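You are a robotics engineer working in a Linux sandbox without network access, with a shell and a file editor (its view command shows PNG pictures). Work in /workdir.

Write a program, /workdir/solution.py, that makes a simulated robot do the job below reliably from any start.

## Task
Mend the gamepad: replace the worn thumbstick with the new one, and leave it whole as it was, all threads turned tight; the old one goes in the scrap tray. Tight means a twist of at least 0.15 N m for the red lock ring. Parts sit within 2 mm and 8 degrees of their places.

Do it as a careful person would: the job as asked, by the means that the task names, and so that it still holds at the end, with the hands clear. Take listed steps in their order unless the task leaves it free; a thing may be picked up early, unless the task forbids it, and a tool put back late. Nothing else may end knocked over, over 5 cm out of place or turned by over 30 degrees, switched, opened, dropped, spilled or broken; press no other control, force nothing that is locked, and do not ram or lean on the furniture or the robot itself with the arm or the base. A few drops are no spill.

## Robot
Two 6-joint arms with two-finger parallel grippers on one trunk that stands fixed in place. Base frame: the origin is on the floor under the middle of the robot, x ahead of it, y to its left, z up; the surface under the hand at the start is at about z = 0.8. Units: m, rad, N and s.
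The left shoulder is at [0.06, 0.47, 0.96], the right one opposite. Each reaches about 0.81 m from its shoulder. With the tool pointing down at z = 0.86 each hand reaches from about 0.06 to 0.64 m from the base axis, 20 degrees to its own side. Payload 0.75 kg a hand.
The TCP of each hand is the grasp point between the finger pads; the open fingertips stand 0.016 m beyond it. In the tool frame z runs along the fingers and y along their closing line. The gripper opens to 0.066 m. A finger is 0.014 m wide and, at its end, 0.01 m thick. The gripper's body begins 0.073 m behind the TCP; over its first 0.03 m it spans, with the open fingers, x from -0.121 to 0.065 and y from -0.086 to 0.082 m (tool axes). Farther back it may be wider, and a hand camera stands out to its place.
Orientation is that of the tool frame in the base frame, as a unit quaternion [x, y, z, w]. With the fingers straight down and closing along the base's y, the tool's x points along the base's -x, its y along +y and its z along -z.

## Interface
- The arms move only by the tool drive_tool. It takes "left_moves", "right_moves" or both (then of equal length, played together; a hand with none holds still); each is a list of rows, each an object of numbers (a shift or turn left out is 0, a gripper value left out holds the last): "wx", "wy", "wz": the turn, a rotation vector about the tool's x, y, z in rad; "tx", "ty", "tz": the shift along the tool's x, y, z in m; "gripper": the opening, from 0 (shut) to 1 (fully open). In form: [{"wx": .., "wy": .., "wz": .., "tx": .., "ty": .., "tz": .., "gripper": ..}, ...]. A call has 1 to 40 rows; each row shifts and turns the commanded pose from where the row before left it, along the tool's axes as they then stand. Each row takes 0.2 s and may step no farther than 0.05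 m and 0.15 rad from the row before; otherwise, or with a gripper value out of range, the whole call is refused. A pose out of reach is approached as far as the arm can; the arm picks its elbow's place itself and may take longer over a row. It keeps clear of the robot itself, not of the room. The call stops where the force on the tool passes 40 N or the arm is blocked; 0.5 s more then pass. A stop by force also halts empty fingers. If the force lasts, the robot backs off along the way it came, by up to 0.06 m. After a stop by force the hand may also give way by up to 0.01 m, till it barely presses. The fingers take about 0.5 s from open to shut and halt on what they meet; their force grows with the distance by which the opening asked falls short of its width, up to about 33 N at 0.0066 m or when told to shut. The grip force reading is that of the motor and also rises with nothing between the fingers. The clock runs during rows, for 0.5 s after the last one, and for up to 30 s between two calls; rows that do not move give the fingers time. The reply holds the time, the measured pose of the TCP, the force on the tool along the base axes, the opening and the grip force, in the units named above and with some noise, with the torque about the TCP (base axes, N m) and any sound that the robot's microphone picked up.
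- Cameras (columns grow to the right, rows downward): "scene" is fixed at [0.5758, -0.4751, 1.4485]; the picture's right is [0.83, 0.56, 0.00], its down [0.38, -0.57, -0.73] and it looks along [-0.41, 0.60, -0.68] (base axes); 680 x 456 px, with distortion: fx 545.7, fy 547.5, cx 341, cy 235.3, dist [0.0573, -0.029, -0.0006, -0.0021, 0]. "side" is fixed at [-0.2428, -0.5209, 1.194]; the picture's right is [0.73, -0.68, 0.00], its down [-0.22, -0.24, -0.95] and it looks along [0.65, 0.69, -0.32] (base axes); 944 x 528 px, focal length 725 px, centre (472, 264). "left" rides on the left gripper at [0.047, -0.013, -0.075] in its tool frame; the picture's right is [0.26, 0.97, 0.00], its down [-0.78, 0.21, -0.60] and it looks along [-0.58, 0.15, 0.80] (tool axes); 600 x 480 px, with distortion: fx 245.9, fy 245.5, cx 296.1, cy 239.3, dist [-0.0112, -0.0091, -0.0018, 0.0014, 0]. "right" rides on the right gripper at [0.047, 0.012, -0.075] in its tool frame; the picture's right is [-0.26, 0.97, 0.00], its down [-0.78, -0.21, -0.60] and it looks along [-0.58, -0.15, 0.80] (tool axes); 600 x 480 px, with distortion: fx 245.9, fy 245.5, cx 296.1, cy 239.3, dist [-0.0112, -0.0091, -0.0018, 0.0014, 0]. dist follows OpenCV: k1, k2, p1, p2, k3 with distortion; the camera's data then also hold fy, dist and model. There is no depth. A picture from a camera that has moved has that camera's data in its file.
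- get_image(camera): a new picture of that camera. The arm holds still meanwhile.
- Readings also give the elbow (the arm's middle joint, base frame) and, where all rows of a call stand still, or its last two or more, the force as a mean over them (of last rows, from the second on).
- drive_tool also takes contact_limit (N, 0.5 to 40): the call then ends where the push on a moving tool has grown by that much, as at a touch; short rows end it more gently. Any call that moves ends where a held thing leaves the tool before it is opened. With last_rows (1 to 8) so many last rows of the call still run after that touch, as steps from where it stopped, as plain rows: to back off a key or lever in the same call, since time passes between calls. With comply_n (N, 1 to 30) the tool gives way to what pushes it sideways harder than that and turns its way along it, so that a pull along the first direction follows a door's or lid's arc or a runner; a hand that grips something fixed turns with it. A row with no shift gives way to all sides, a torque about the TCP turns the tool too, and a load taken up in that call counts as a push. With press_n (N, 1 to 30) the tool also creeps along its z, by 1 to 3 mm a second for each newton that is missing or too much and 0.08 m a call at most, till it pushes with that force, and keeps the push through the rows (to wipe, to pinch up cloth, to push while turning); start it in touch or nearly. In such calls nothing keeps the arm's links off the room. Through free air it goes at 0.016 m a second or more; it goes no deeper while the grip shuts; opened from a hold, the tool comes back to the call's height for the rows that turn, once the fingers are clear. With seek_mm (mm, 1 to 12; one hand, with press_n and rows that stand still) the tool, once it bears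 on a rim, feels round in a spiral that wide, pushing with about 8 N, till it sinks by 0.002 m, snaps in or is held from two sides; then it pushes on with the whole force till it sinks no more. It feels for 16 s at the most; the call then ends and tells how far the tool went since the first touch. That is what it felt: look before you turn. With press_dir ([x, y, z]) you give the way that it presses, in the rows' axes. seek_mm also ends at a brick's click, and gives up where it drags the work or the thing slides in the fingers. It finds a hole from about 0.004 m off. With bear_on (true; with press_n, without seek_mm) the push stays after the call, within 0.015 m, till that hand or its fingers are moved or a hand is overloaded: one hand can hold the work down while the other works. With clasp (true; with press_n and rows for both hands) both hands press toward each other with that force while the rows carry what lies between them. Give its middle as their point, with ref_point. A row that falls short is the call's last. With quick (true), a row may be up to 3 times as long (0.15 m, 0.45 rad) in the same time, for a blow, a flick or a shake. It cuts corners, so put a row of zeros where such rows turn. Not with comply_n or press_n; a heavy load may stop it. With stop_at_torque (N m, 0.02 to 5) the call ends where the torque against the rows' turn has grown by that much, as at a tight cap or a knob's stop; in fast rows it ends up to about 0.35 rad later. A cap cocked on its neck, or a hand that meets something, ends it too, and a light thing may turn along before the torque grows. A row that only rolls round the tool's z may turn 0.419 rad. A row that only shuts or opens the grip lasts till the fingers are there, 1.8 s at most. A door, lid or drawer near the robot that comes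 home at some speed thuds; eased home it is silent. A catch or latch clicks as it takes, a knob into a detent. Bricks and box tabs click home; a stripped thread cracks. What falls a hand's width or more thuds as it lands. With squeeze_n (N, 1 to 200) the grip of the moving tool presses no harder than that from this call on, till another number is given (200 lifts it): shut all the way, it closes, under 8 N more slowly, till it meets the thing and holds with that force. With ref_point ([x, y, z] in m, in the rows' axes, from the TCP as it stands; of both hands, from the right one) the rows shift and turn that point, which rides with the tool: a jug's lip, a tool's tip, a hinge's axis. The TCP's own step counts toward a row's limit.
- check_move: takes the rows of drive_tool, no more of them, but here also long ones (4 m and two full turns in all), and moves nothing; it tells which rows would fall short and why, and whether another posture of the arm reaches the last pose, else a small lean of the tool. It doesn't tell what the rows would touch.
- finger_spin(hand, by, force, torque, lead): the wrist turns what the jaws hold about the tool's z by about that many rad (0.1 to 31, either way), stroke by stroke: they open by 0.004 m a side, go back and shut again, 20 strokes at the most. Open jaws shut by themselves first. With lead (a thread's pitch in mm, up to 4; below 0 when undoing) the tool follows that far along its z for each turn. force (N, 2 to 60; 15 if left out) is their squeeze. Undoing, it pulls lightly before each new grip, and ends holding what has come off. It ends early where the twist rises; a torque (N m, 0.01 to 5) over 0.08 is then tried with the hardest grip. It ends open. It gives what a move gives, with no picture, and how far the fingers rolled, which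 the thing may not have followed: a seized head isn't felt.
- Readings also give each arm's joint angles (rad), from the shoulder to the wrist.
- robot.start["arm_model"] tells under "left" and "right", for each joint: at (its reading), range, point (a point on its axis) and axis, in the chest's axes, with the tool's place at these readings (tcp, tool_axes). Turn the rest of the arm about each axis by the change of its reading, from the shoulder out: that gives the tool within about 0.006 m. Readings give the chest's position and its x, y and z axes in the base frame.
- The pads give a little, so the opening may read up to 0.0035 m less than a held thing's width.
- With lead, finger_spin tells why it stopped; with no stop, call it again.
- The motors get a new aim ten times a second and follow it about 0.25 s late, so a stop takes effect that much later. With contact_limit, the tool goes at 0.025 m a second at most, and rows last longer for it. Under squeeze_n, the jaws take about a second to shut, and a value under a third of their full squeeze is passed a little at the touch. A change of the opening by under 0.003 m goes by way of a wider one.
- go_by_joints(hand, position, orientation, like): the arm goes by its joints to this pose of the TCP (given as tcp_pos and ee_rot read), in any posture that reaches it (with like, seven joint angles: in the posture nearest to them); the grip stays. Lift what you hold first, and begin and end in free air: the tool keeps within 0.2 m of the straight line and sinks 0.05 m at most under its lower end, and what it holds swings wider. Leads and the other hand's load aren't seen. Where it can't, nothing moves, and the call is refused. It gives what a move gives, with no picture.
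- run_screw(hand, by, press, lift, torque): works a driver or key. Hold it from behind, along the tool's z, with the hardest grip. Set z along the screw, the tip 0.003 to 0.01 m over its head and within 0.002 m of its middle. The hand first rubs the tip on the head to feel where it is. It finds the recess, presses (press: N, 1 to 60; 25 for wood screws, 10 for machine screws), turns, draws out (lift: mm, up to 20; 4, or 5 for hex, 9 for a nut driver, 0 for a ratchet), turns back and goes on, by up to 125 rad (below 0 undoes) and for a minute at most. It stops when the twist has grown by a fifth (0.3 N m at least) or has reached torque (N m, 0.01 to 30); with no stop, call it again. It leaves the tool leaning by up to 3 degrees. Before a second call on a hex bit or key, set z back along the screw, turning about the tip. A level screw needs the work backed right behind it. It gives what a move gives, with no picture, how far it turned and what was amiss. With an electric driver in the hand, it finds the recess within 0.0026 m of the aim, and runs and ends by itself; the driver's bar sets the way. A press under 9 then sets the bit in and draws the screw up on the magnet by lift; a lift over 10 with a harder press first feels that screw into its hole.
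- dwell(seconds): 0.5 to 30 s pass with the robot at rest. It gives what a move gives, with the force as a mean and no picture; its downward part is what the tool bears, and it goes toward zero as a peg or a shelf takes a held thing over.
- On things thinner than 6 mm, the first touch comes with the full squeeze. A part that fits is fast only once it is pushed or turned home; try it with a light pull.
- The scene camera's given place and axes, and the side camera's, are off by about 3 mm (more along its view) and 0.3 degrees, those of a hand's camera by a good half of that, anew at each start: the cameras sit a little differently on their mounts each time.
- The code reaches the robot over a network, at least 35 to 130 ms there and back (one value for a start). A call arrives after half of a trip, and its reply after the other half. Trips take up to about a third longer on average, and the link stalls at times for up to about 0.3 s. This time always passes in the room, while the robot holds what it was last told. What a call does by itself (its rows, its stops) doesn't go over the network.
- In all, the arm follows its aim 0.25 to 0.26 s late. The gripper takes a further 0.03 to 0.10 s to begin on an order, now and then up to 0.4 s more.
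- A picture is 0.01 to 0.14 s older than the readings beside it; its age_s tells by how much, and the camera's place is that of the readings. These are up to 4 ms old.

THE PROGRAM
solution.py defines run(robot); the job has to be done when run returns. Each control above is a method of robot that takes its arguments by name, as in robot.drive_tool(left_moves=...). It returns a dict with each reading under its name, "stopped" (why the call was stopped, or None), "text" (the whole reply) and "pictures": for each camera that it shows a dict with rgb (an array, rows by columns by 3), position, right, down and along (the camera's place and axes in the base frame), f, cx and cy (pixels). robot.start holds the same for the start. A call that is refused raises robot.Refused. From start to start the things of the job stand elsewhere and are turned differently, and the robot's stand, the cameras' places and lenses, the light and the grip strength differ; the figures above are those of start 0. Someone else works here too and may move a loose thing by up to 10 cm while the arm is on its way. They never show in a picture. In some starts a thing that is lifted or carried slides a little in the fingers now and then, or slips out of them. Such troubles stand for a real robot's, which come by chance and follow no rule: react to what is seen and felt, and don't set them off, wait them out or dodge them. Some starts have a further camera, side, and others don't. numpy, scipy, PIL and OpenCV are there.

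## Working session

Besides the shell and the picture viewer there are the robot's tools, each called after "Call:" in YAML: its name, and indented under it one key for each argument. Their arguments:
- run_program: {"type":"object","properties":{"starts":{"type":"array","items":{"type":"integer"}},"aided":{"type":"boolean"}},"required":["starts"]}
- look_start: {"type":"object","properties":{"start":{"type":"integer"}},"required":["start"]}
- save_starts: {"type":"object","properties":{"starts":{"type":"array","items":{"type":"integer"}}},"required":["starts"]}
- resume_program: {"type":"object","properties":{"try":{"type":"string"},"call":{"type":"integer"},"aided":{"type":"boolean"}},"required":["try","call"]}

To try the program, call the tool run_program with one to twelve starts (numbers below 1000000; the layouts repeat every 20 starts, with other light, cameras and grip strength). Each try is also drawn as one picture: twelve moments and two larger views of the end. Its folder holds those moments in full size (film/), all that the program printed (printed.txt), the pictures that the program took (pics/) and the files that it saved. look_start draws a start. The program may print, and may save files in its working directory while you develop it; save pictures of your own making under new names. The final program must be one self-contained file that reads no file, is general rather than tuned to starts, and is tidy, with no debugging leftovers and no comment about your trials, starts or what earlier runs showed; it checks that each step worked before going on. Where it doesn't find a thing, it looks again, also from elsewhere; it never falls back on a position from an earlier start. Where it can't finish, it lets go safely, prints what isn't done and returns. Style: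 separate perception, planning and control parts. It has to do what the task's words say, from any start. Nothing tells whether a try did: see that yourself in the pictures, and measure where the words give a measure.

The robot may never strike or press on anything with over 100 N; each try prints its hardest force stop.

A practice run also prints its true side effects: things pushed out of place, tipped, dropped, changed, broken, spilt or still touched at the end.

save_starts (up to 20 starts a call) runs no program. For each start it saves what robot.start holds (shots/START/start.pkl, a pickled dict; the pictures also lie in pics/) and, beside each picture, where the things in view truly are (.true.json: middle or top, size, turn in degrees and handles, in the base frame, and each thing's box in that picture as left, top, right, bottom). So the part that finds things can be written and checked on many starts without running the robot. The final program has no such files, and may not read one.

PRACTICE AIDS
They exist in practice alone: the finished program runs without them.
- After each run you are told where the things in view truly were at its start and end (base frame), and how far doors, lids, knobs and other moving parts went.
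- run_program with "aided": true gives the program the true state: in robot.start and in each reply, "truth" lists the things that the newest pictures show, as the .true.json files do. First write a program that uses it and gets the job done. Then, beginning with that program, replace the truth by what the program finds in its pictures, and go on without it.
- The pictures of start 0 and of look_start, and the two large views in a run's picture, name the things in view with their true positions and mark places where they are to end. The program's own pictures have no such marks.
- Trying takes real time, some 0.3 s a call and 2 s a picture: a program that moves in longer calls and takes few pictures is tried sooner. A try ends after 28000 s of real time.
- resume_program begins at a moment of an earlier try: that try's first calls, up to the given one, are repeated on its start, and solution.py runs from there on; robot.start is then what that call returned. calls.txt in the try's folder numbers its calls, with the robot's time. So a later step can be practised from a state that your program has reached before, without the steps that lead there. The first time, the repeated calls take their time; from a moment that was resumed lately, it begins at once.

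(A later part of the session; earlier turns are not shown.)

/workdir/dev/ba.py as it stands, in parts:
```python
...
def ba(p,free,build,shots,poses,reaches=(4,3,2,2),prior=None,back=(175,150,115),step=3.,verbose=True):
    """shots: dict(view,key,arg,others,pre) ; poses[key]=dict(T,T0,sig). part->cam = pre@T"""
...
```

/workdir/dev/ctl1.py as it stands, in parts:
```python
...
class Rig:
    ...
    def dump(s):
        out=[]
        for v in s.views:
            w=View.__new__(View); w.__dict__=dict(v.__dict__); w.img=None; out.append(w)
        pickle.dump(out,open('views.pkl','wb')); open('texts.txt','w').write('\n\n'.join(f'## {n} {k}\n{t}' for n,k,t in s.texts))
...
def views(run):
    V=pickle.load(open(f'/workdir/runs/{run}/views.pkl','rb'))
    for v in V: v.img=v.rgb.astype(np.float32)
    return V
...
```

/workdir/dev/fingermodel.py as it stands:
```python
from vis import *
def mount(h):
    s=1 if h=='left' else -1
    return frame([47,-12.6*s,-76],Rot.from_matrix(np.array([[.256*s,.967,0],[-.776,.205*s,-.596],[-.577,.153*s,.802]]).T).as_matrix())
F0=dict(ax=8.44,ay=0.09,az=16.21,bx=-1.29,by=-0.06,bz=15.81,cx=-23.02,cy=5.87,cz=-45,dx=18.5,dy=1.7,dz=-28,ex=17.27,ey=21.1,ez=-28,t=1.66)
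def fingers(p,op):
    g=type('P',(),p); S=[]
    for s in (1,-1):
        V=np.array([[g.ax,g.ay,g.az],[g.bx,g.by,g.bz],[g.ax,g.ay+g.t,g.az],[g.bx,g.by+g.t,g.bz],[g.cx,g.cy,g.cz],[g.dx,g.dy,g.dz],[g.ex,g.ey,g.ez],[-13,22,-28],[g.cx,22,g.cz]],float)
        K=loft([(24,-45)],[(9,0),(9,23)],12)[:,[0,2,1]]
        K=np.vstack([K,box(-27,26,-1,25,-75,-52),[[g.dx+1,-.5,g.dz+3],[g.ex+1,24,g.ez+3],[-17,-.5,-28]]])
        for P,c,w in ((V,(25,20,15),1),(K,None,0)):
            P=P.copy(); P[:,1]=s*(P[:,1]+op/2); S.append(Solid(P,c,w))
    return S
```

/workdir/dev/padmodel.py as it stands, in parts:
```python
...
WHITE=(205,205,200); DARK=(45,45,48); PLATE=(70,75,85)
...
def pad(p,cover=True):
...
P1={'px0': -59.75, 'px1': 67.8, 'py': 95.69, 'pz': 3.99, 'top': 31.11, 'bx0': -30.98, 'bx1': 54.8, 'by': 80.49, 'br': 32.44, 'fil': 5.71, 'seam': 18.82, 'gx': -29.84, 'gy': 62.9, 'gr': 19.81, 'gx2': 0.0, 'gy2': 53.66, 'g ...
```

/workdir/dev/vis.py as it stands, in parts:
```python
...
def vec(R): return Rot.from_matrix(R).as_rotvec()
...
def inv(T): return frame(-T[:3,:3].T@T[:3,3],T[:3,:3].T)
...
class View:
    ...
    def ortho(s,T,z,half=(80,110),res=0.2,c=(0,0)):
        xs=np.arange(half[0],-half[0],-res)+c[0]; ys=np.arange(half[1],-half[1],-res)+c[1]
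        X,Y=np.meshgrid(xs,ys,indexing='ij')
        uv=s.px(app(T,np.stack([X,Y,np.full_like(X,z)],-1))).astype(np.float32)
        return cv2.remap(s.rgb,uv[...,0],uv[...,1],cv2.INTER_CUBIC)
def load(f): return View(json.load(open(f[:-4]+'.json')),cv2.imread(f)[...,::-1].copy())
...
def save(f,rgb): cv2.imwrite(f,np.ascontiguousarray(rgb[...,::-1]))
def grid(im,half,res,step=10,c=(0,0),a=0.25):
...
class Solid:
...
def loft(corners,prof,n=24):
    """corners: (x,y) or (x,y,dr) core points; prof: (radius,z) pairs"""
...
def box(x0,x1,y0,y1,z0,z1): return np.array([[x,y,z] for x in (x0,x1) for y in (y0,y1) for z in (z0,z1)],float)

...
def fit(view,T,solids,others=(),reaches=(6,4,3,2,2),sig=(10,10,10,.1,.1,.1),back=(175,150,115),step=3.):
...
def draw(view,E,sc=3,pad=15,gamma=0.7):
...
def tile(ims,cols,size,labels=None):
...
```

View /workdir/pics/a.png

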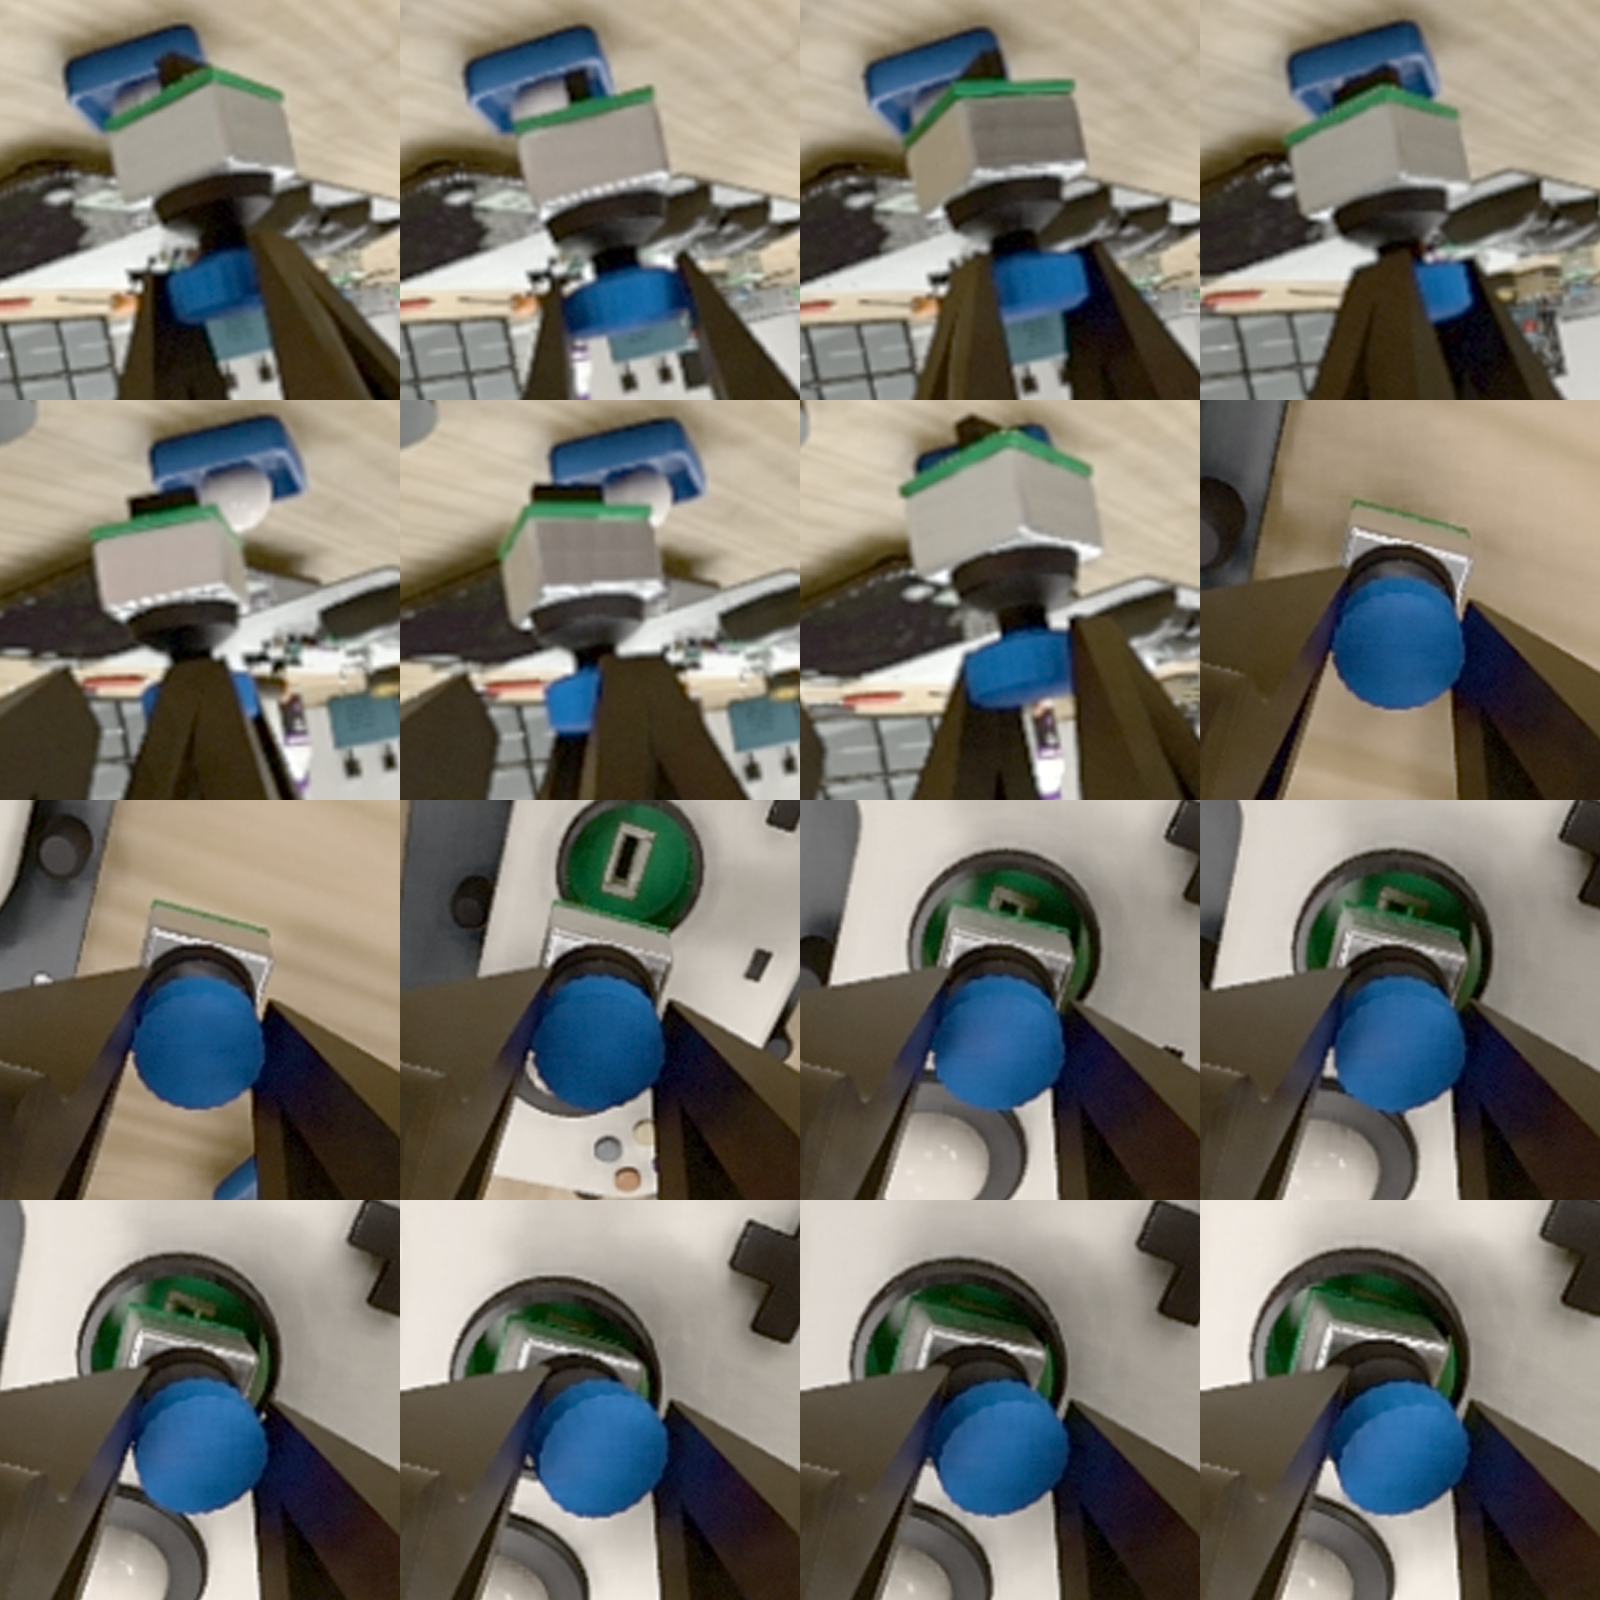

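```bash
cd /workdir/dev; cat > models.py <<'E'
from vis import *
from padmodel import *
GREEN=(25,110,60); BLUE=(30,90,175); RED=(190,35,30); METAL=(165,155,135); BLACK=(30,28,28)
def cyl(x,y,prof,n=32): return loft([(x,y)],prof,n)
I0=dict(bo=18.3,bi=15.8,bz=36.5,by_=26,bx_=0,sl_=8.7,sw_=4.6,sz_=23,hl=6,hw=2,hz=21,rr=20,rz_=35,ry=-26,rx=0,ballr_=14,ballz_=33)
def padonly(p):
    return [s for s in pad(p,False) if s.name not in ('plate','peg')]
def plate(p):
    return [s for s in pad(p,False) if s.name in ('plate','peg')]
def inner(p,socket=True):
    g=type('P',(),p); S=[]
    S.append(Solid(cyl(g.bx_,g.by_,[(g.bo,g.top),(g.bo,g.bz)],40),(70,68,70),2,'boss'))
    S.append(Solid(cyl(g.bx_,g.by_,[(g.bi,g.bz),(g.bi,g.bz+.02)],40),(15,80,45),1,'well'))
    S.append(Solid(cyl(g.rx,g.ry,[(g.rr,g.top),(g.rr,g.rz_)],40),(55,53,55),1,'retainer'))
    S.append(Solid(cyl(g.rx,g.ry,[(g.ballr_*np.cos(a),g.ballz_+g.ballr_*np.sin(a)) for a in np.linspace(0.1,1.5,8)],24),WHITE,.3,'ball'))
    return S
S0=dict(pl=5.5,pw=1.5,b0=7,b1=8.6,bw=10.5,mw=10,m1=19,dr=8.3,d1=23,d2=28,dr2=4,sr=2.8,c0=33.5,c1=38.5,c2=40,cr=9.7,cr2=8.5)
def stick(p,cap=BLUE):
    g=type('P',(),p)
    return [Solid(box(-g.pl,g.pl,-g.pw,g.pw,0,g.b0),BLACK,1,'plug'),
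     Solid(box(-g.bw,g.bw,-g.bw,g.bw,g.b0,g.b1),GREEN,1,'board'),
     Solid(box(-g.mw,g.mw,-g.mw,g.mw,g.b1,g.m1),METAL,.5,'body'),
     Solid(cyl(0,0,[(g.dr,g.m1),(g.dr,g.d1),(g.dr2,g.d2)],24),BLACK,.7,'dome'),
     Solid(cyl(0,0,[(g.sr,g.d2),(g.sr,g.c0)],12),BLACK,.5,'stem'),
     Solid(cyl(0,0,[(g.cr,g.c0),(g.cr,g.c1),(g.cr2,g.c2)],32),cap,1,'cap')]
E
cat > t11.py <<'E'
from ctl1 import *
from models import *
from ba import ba
R=pickle.load(open('../runs/014_start0/in.pkl','rb')); W=R.W
P=dict(P1,**I0); shots=[];poses={}
V=[v for v in views('013_start0') if v.tag=='socket']
build=lambda p,a: padonly(p)+inner(p)
for k,v in enumerate(V):
    oth=[(v.M,fingers(F0,v.op)),(inv(v.C)@W,plate(P1))]
    T,q,E=fit(v,inv(v.C)@W,build(P,0),oth); print(q,(inv(W)@v.C@T)[:3,3],np.degrees(vec((inv(W)@v.C@T)[:3,:3])))
    poses[k]=dict(T=T,T0=T,sig=[50]*3+[.3]*3); shots.append(dict(view=v,key=k,others=oth))
# views with the old stick in place: it hides part of the boss
for k,v in enumerate([v for v in views('010_start0')+views('012_start0') if v.tag in('bare','pad')]):
    T0=inv(v.C)@W; oth=[(v.M,fingers(F0,v.op)),(T0,plate(P1))]
    T,q,E=fit(v,T0,padonly(P1),oth+[(T0,[Solid(cyl(0,y,[(21,31),(21,56)]),None,0) for y in (26,-26)])]); print(q,(inv(W)@v.C@T)[:3,3],np.degrees(vec((inv(W)@v.C@T)[:3,:3])))
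    oth.append((T,[Solid(cyl(0,26,[(17,37),(17,38)]),None,0),Solid(cyl(0,26,[(11,37),(11,57)]),None,0)]))
    poses[k+10]=dict(T=T,T0=T,sig=[50]*3+[.3]*3); shots.append(dict(view=v,key=k+10,others=oth))
P=ba(P,['bo','bi','bz','by_','bx_','rr','rz_','ry','rx','ballr_','ballz_'],build,shots,poses,reaches=(5,4,3,2,2))
save('../pics/a.png',tile([draw(s['view'],s['E']) for s in shots[0:5:2]+shots[7::3]],3,(600,560)))
pickle.dump((P,[(s['view'].n,poses[s['key']]['T']) for s in shots]),open('inner.pkl','wb'))
ims=[]
for s in shots[:5]:
    im=s['view'].ortho(poses[s['key']]['T'],23,half=(12,12),res=.06,c=(0,26)); ims.append(grid((255*(im/255.)**.7).astype(np.uint8),(12,12),.06,2,(0,26)))
save('../pics/b.png',tile(ims,5,(400,400)))
E
python t11.py
```

```text
0.7416461553236654 [-0.166 -1.171 -0.187] [-0.339  0.248 -0.739]
0.6777853118758723 [ 0.683  0.147 -3.05 ] [ 1.141 -2.176 -0.628]
0.6368569927532737 [ 0.303 -1.764 -2.085] [-0.418 -1.638 -0.701]
0.5785469764360113 [-0.586 -1.622 -1.623] [-1.303 -0.846 -0.473]
0.5969809205142916 [ 0.231 -1.476 -2.11 ] [-0.41  -1.604 -0.657]
0.9552993634880901 [0.296 1.068 0.102] [0.169 0.023 0.542]
0.9285462400773693 [ 0.424  0.962 -0.226] [-0.009 -0.026  0.484]
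0.8929653648657158 [ 0.416  0.856 -0.25 ] [ 0.065 -0.131  0.591]
0.9706513336120308 [ 0.49   0.976 -0.22 ] [0.104 0.056 0.607]
0.926089710162593 [0.471 1.387 0.095] [-0.128 -0.062  0.583]
0.9466292773302138 [0.546 1.142 0.054] [-0.001  0.074  0.607]
0.9123770428731873 [ 0.565  0.96  -0.39 ] [-0.014 -0.046  0.501]
0.1106741162801406 [-0.259  0.563 -0.598] [-0.185  1.926 -0.229]
0.9728260869565217 [-2.496  1.703 -0.938] [ 0.81  -0.796  0.612]
0.9470103498367534 [-0.739 -1.513 -1.343] [ 0.691 -0.702  0.477]
0.8808380729343263 [-1.61  -1.149 -0.257] [ 0.685 -0.25   0.486]
reach 5 n 8945 inl 0.835 med 0.174
reach 4 n 9135 inl 0.893 med 0.157
reach 3 n 9157 inl 0.894 med 0.158
reach 2 n 9162 inl 0.895 med 0.154
reach 2 n 9167 inl 0.895 med 0.154
{'bo': (17.99, 0.02), 'bi': (15.62, 0.03), 'bz': (35.84, 0.14), 'by_': (25.97, 0.03), 'bx_': (-0.04, 0.03), 'rr': (22.88, 0.02), 'rz_': (32.68, 0.08), 'ry': (-25.93, 0.03), 'rx': (-0.03, 0.03), 'ballr_': (13.94, 0.04), 'ballz_': (32.98, 0.11)}
```

View /workdir/pics/a.png

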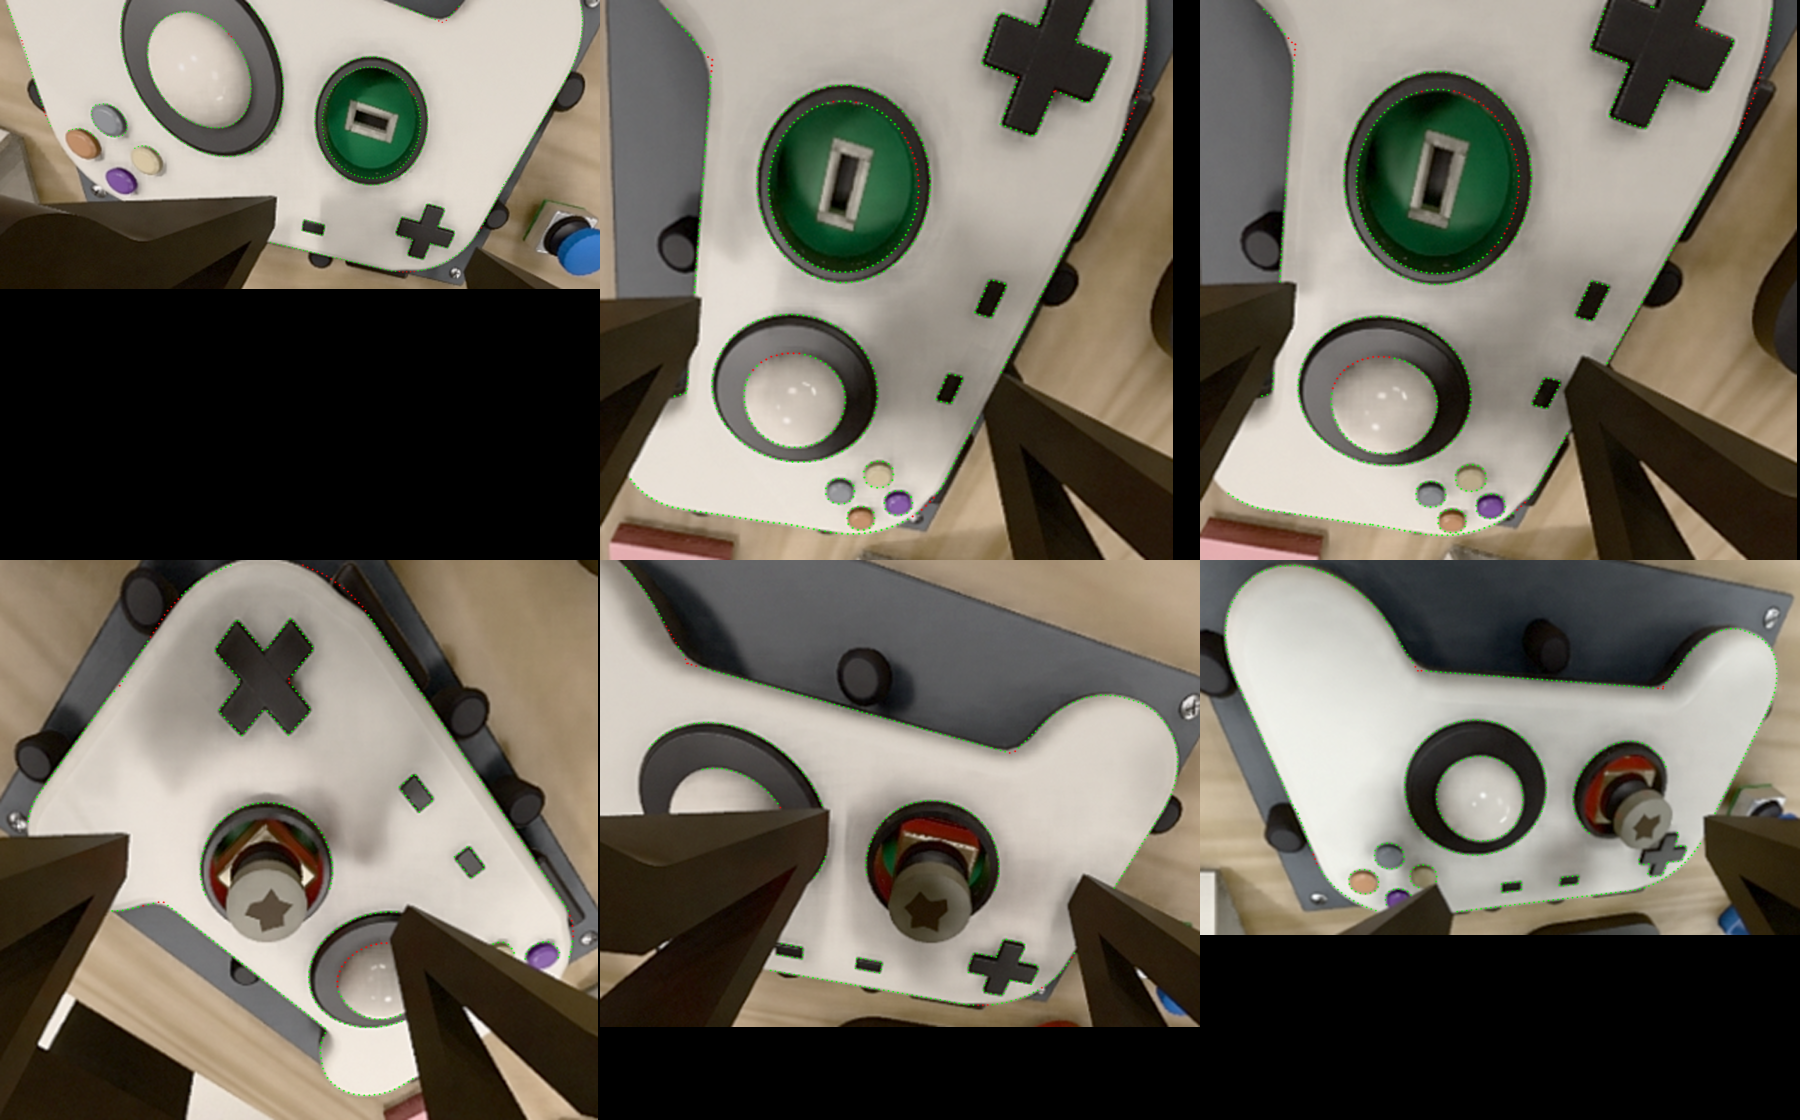

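View /workdir/pics/b.png

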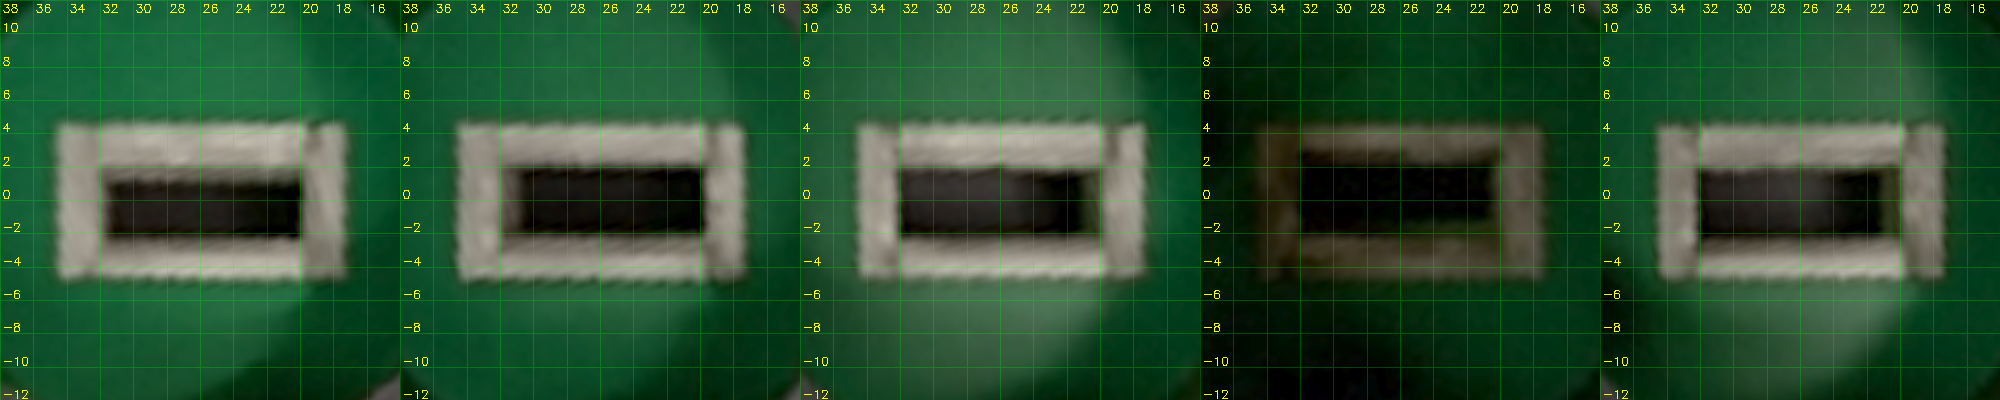

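```bash
cd /workdir; ls; ls dev; wc -l dev/*.py; ls runs; cat solution.py
```

```text
dev
pics
runs
shots
solution.py
start0
__pycache__
ba.py
cam.py
ctl0.py
ctl1.py
fingermodel.py
inner.pkl
kin.py
models.py
mont.py
padba.pkl
padmodel.py
plan0.py
t1.py
t10.py
t11.py
t2.py
t3.py
t4.py
t5.py
t6.py
t7.py
t8.py
t9.py
vis.py
   44 dev/ba.py
   42 dev/cam.py
   25 dev/ctl0.py
  131 dev/ctl1.py
   14 dev/fingermodel.py
   22 dev/kin.py
   25 dev/models.py
   14 dev/mont.py
   30 dev/padmodel.py
   42 dev/plan0.py
   10 dev/t1.py
    8 dev/t10.py
   24 dev/t11.py
   29 dev/t2.py
   29 dev/t3.py
   21 dev/t4.py
   28 dev/t5.py
   27 dev/t6.py
   28 dev/t7.py
    9 dev/t8.py
   21 dev/t9.py
  193 dev/vis.py
  816 total
002_start0
003_start0
003_start7
004_start0
005_start0
006_start0
007_start0
008_start0
009_start0
010_start0
011_start0
012_start0
013_start0
014_start0
import sys; sys.path.insert(0,'/workdir/dev')
from plan0 import *
def run(robot):
    R=resume(robot,'/workdir/runs/013_start0/looked.pkl'); L=R.arms['left']; Rt=R.arms['right']; o=R.W[:3,3]
    c=o+[-.7,24.8,0]; n=np.array([384,216,800.])
    G=lambda p,z,yaw: mk(p+[0,0,z],yaw)@frame([-3,0,0])
    L.go(G(n,80,3),g=.55); L.settle(G(n,62,3)); L.go(G(n,46,3),step=4); L.pic('atnew'); L.grip(0,squeeze_n=20); L.pic('newheld'); R.tell('new thumbstick')
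    L.go(G(n,100,3),step=8); L.pic('newheld'); R.tell('new thumbstick')
    L.go(G(c,130,93)); 
    Rt.go(lean(o+[-100,-200,160],-118,30,0)); Rt.go(lean(c+[-15,-50,100],-118,55,0)@frame([-25,0,-10]))
    for yaw in (93,60,30,0,-30,-60,-87):
        L.go(G(c,130,yaw),tag=''); Rt.pic('new side'); L.pic('newheld')
    Rt.go(lean(o+[-100,-200,160],-118,30,0))
    L.go(G(c,90,-87)); L.settle(G(c,80,-87)); L.padview(PADN,'newheld',use=False); R.tell('new thumbstick','white gamepad')
    R.check('over')
    for z in (74,71,69,67,65,63,61,59,57,55,52,49):
        r=L.go(G(c,z,-87),step=2,free=False,tag=f'z{z}')
        if z in (69,65,61,55,49) or 'heard' in r: L.pic('ins'); R.tell('new thumbstick')
        if 'heard' in r: break
    R.check('in')
```

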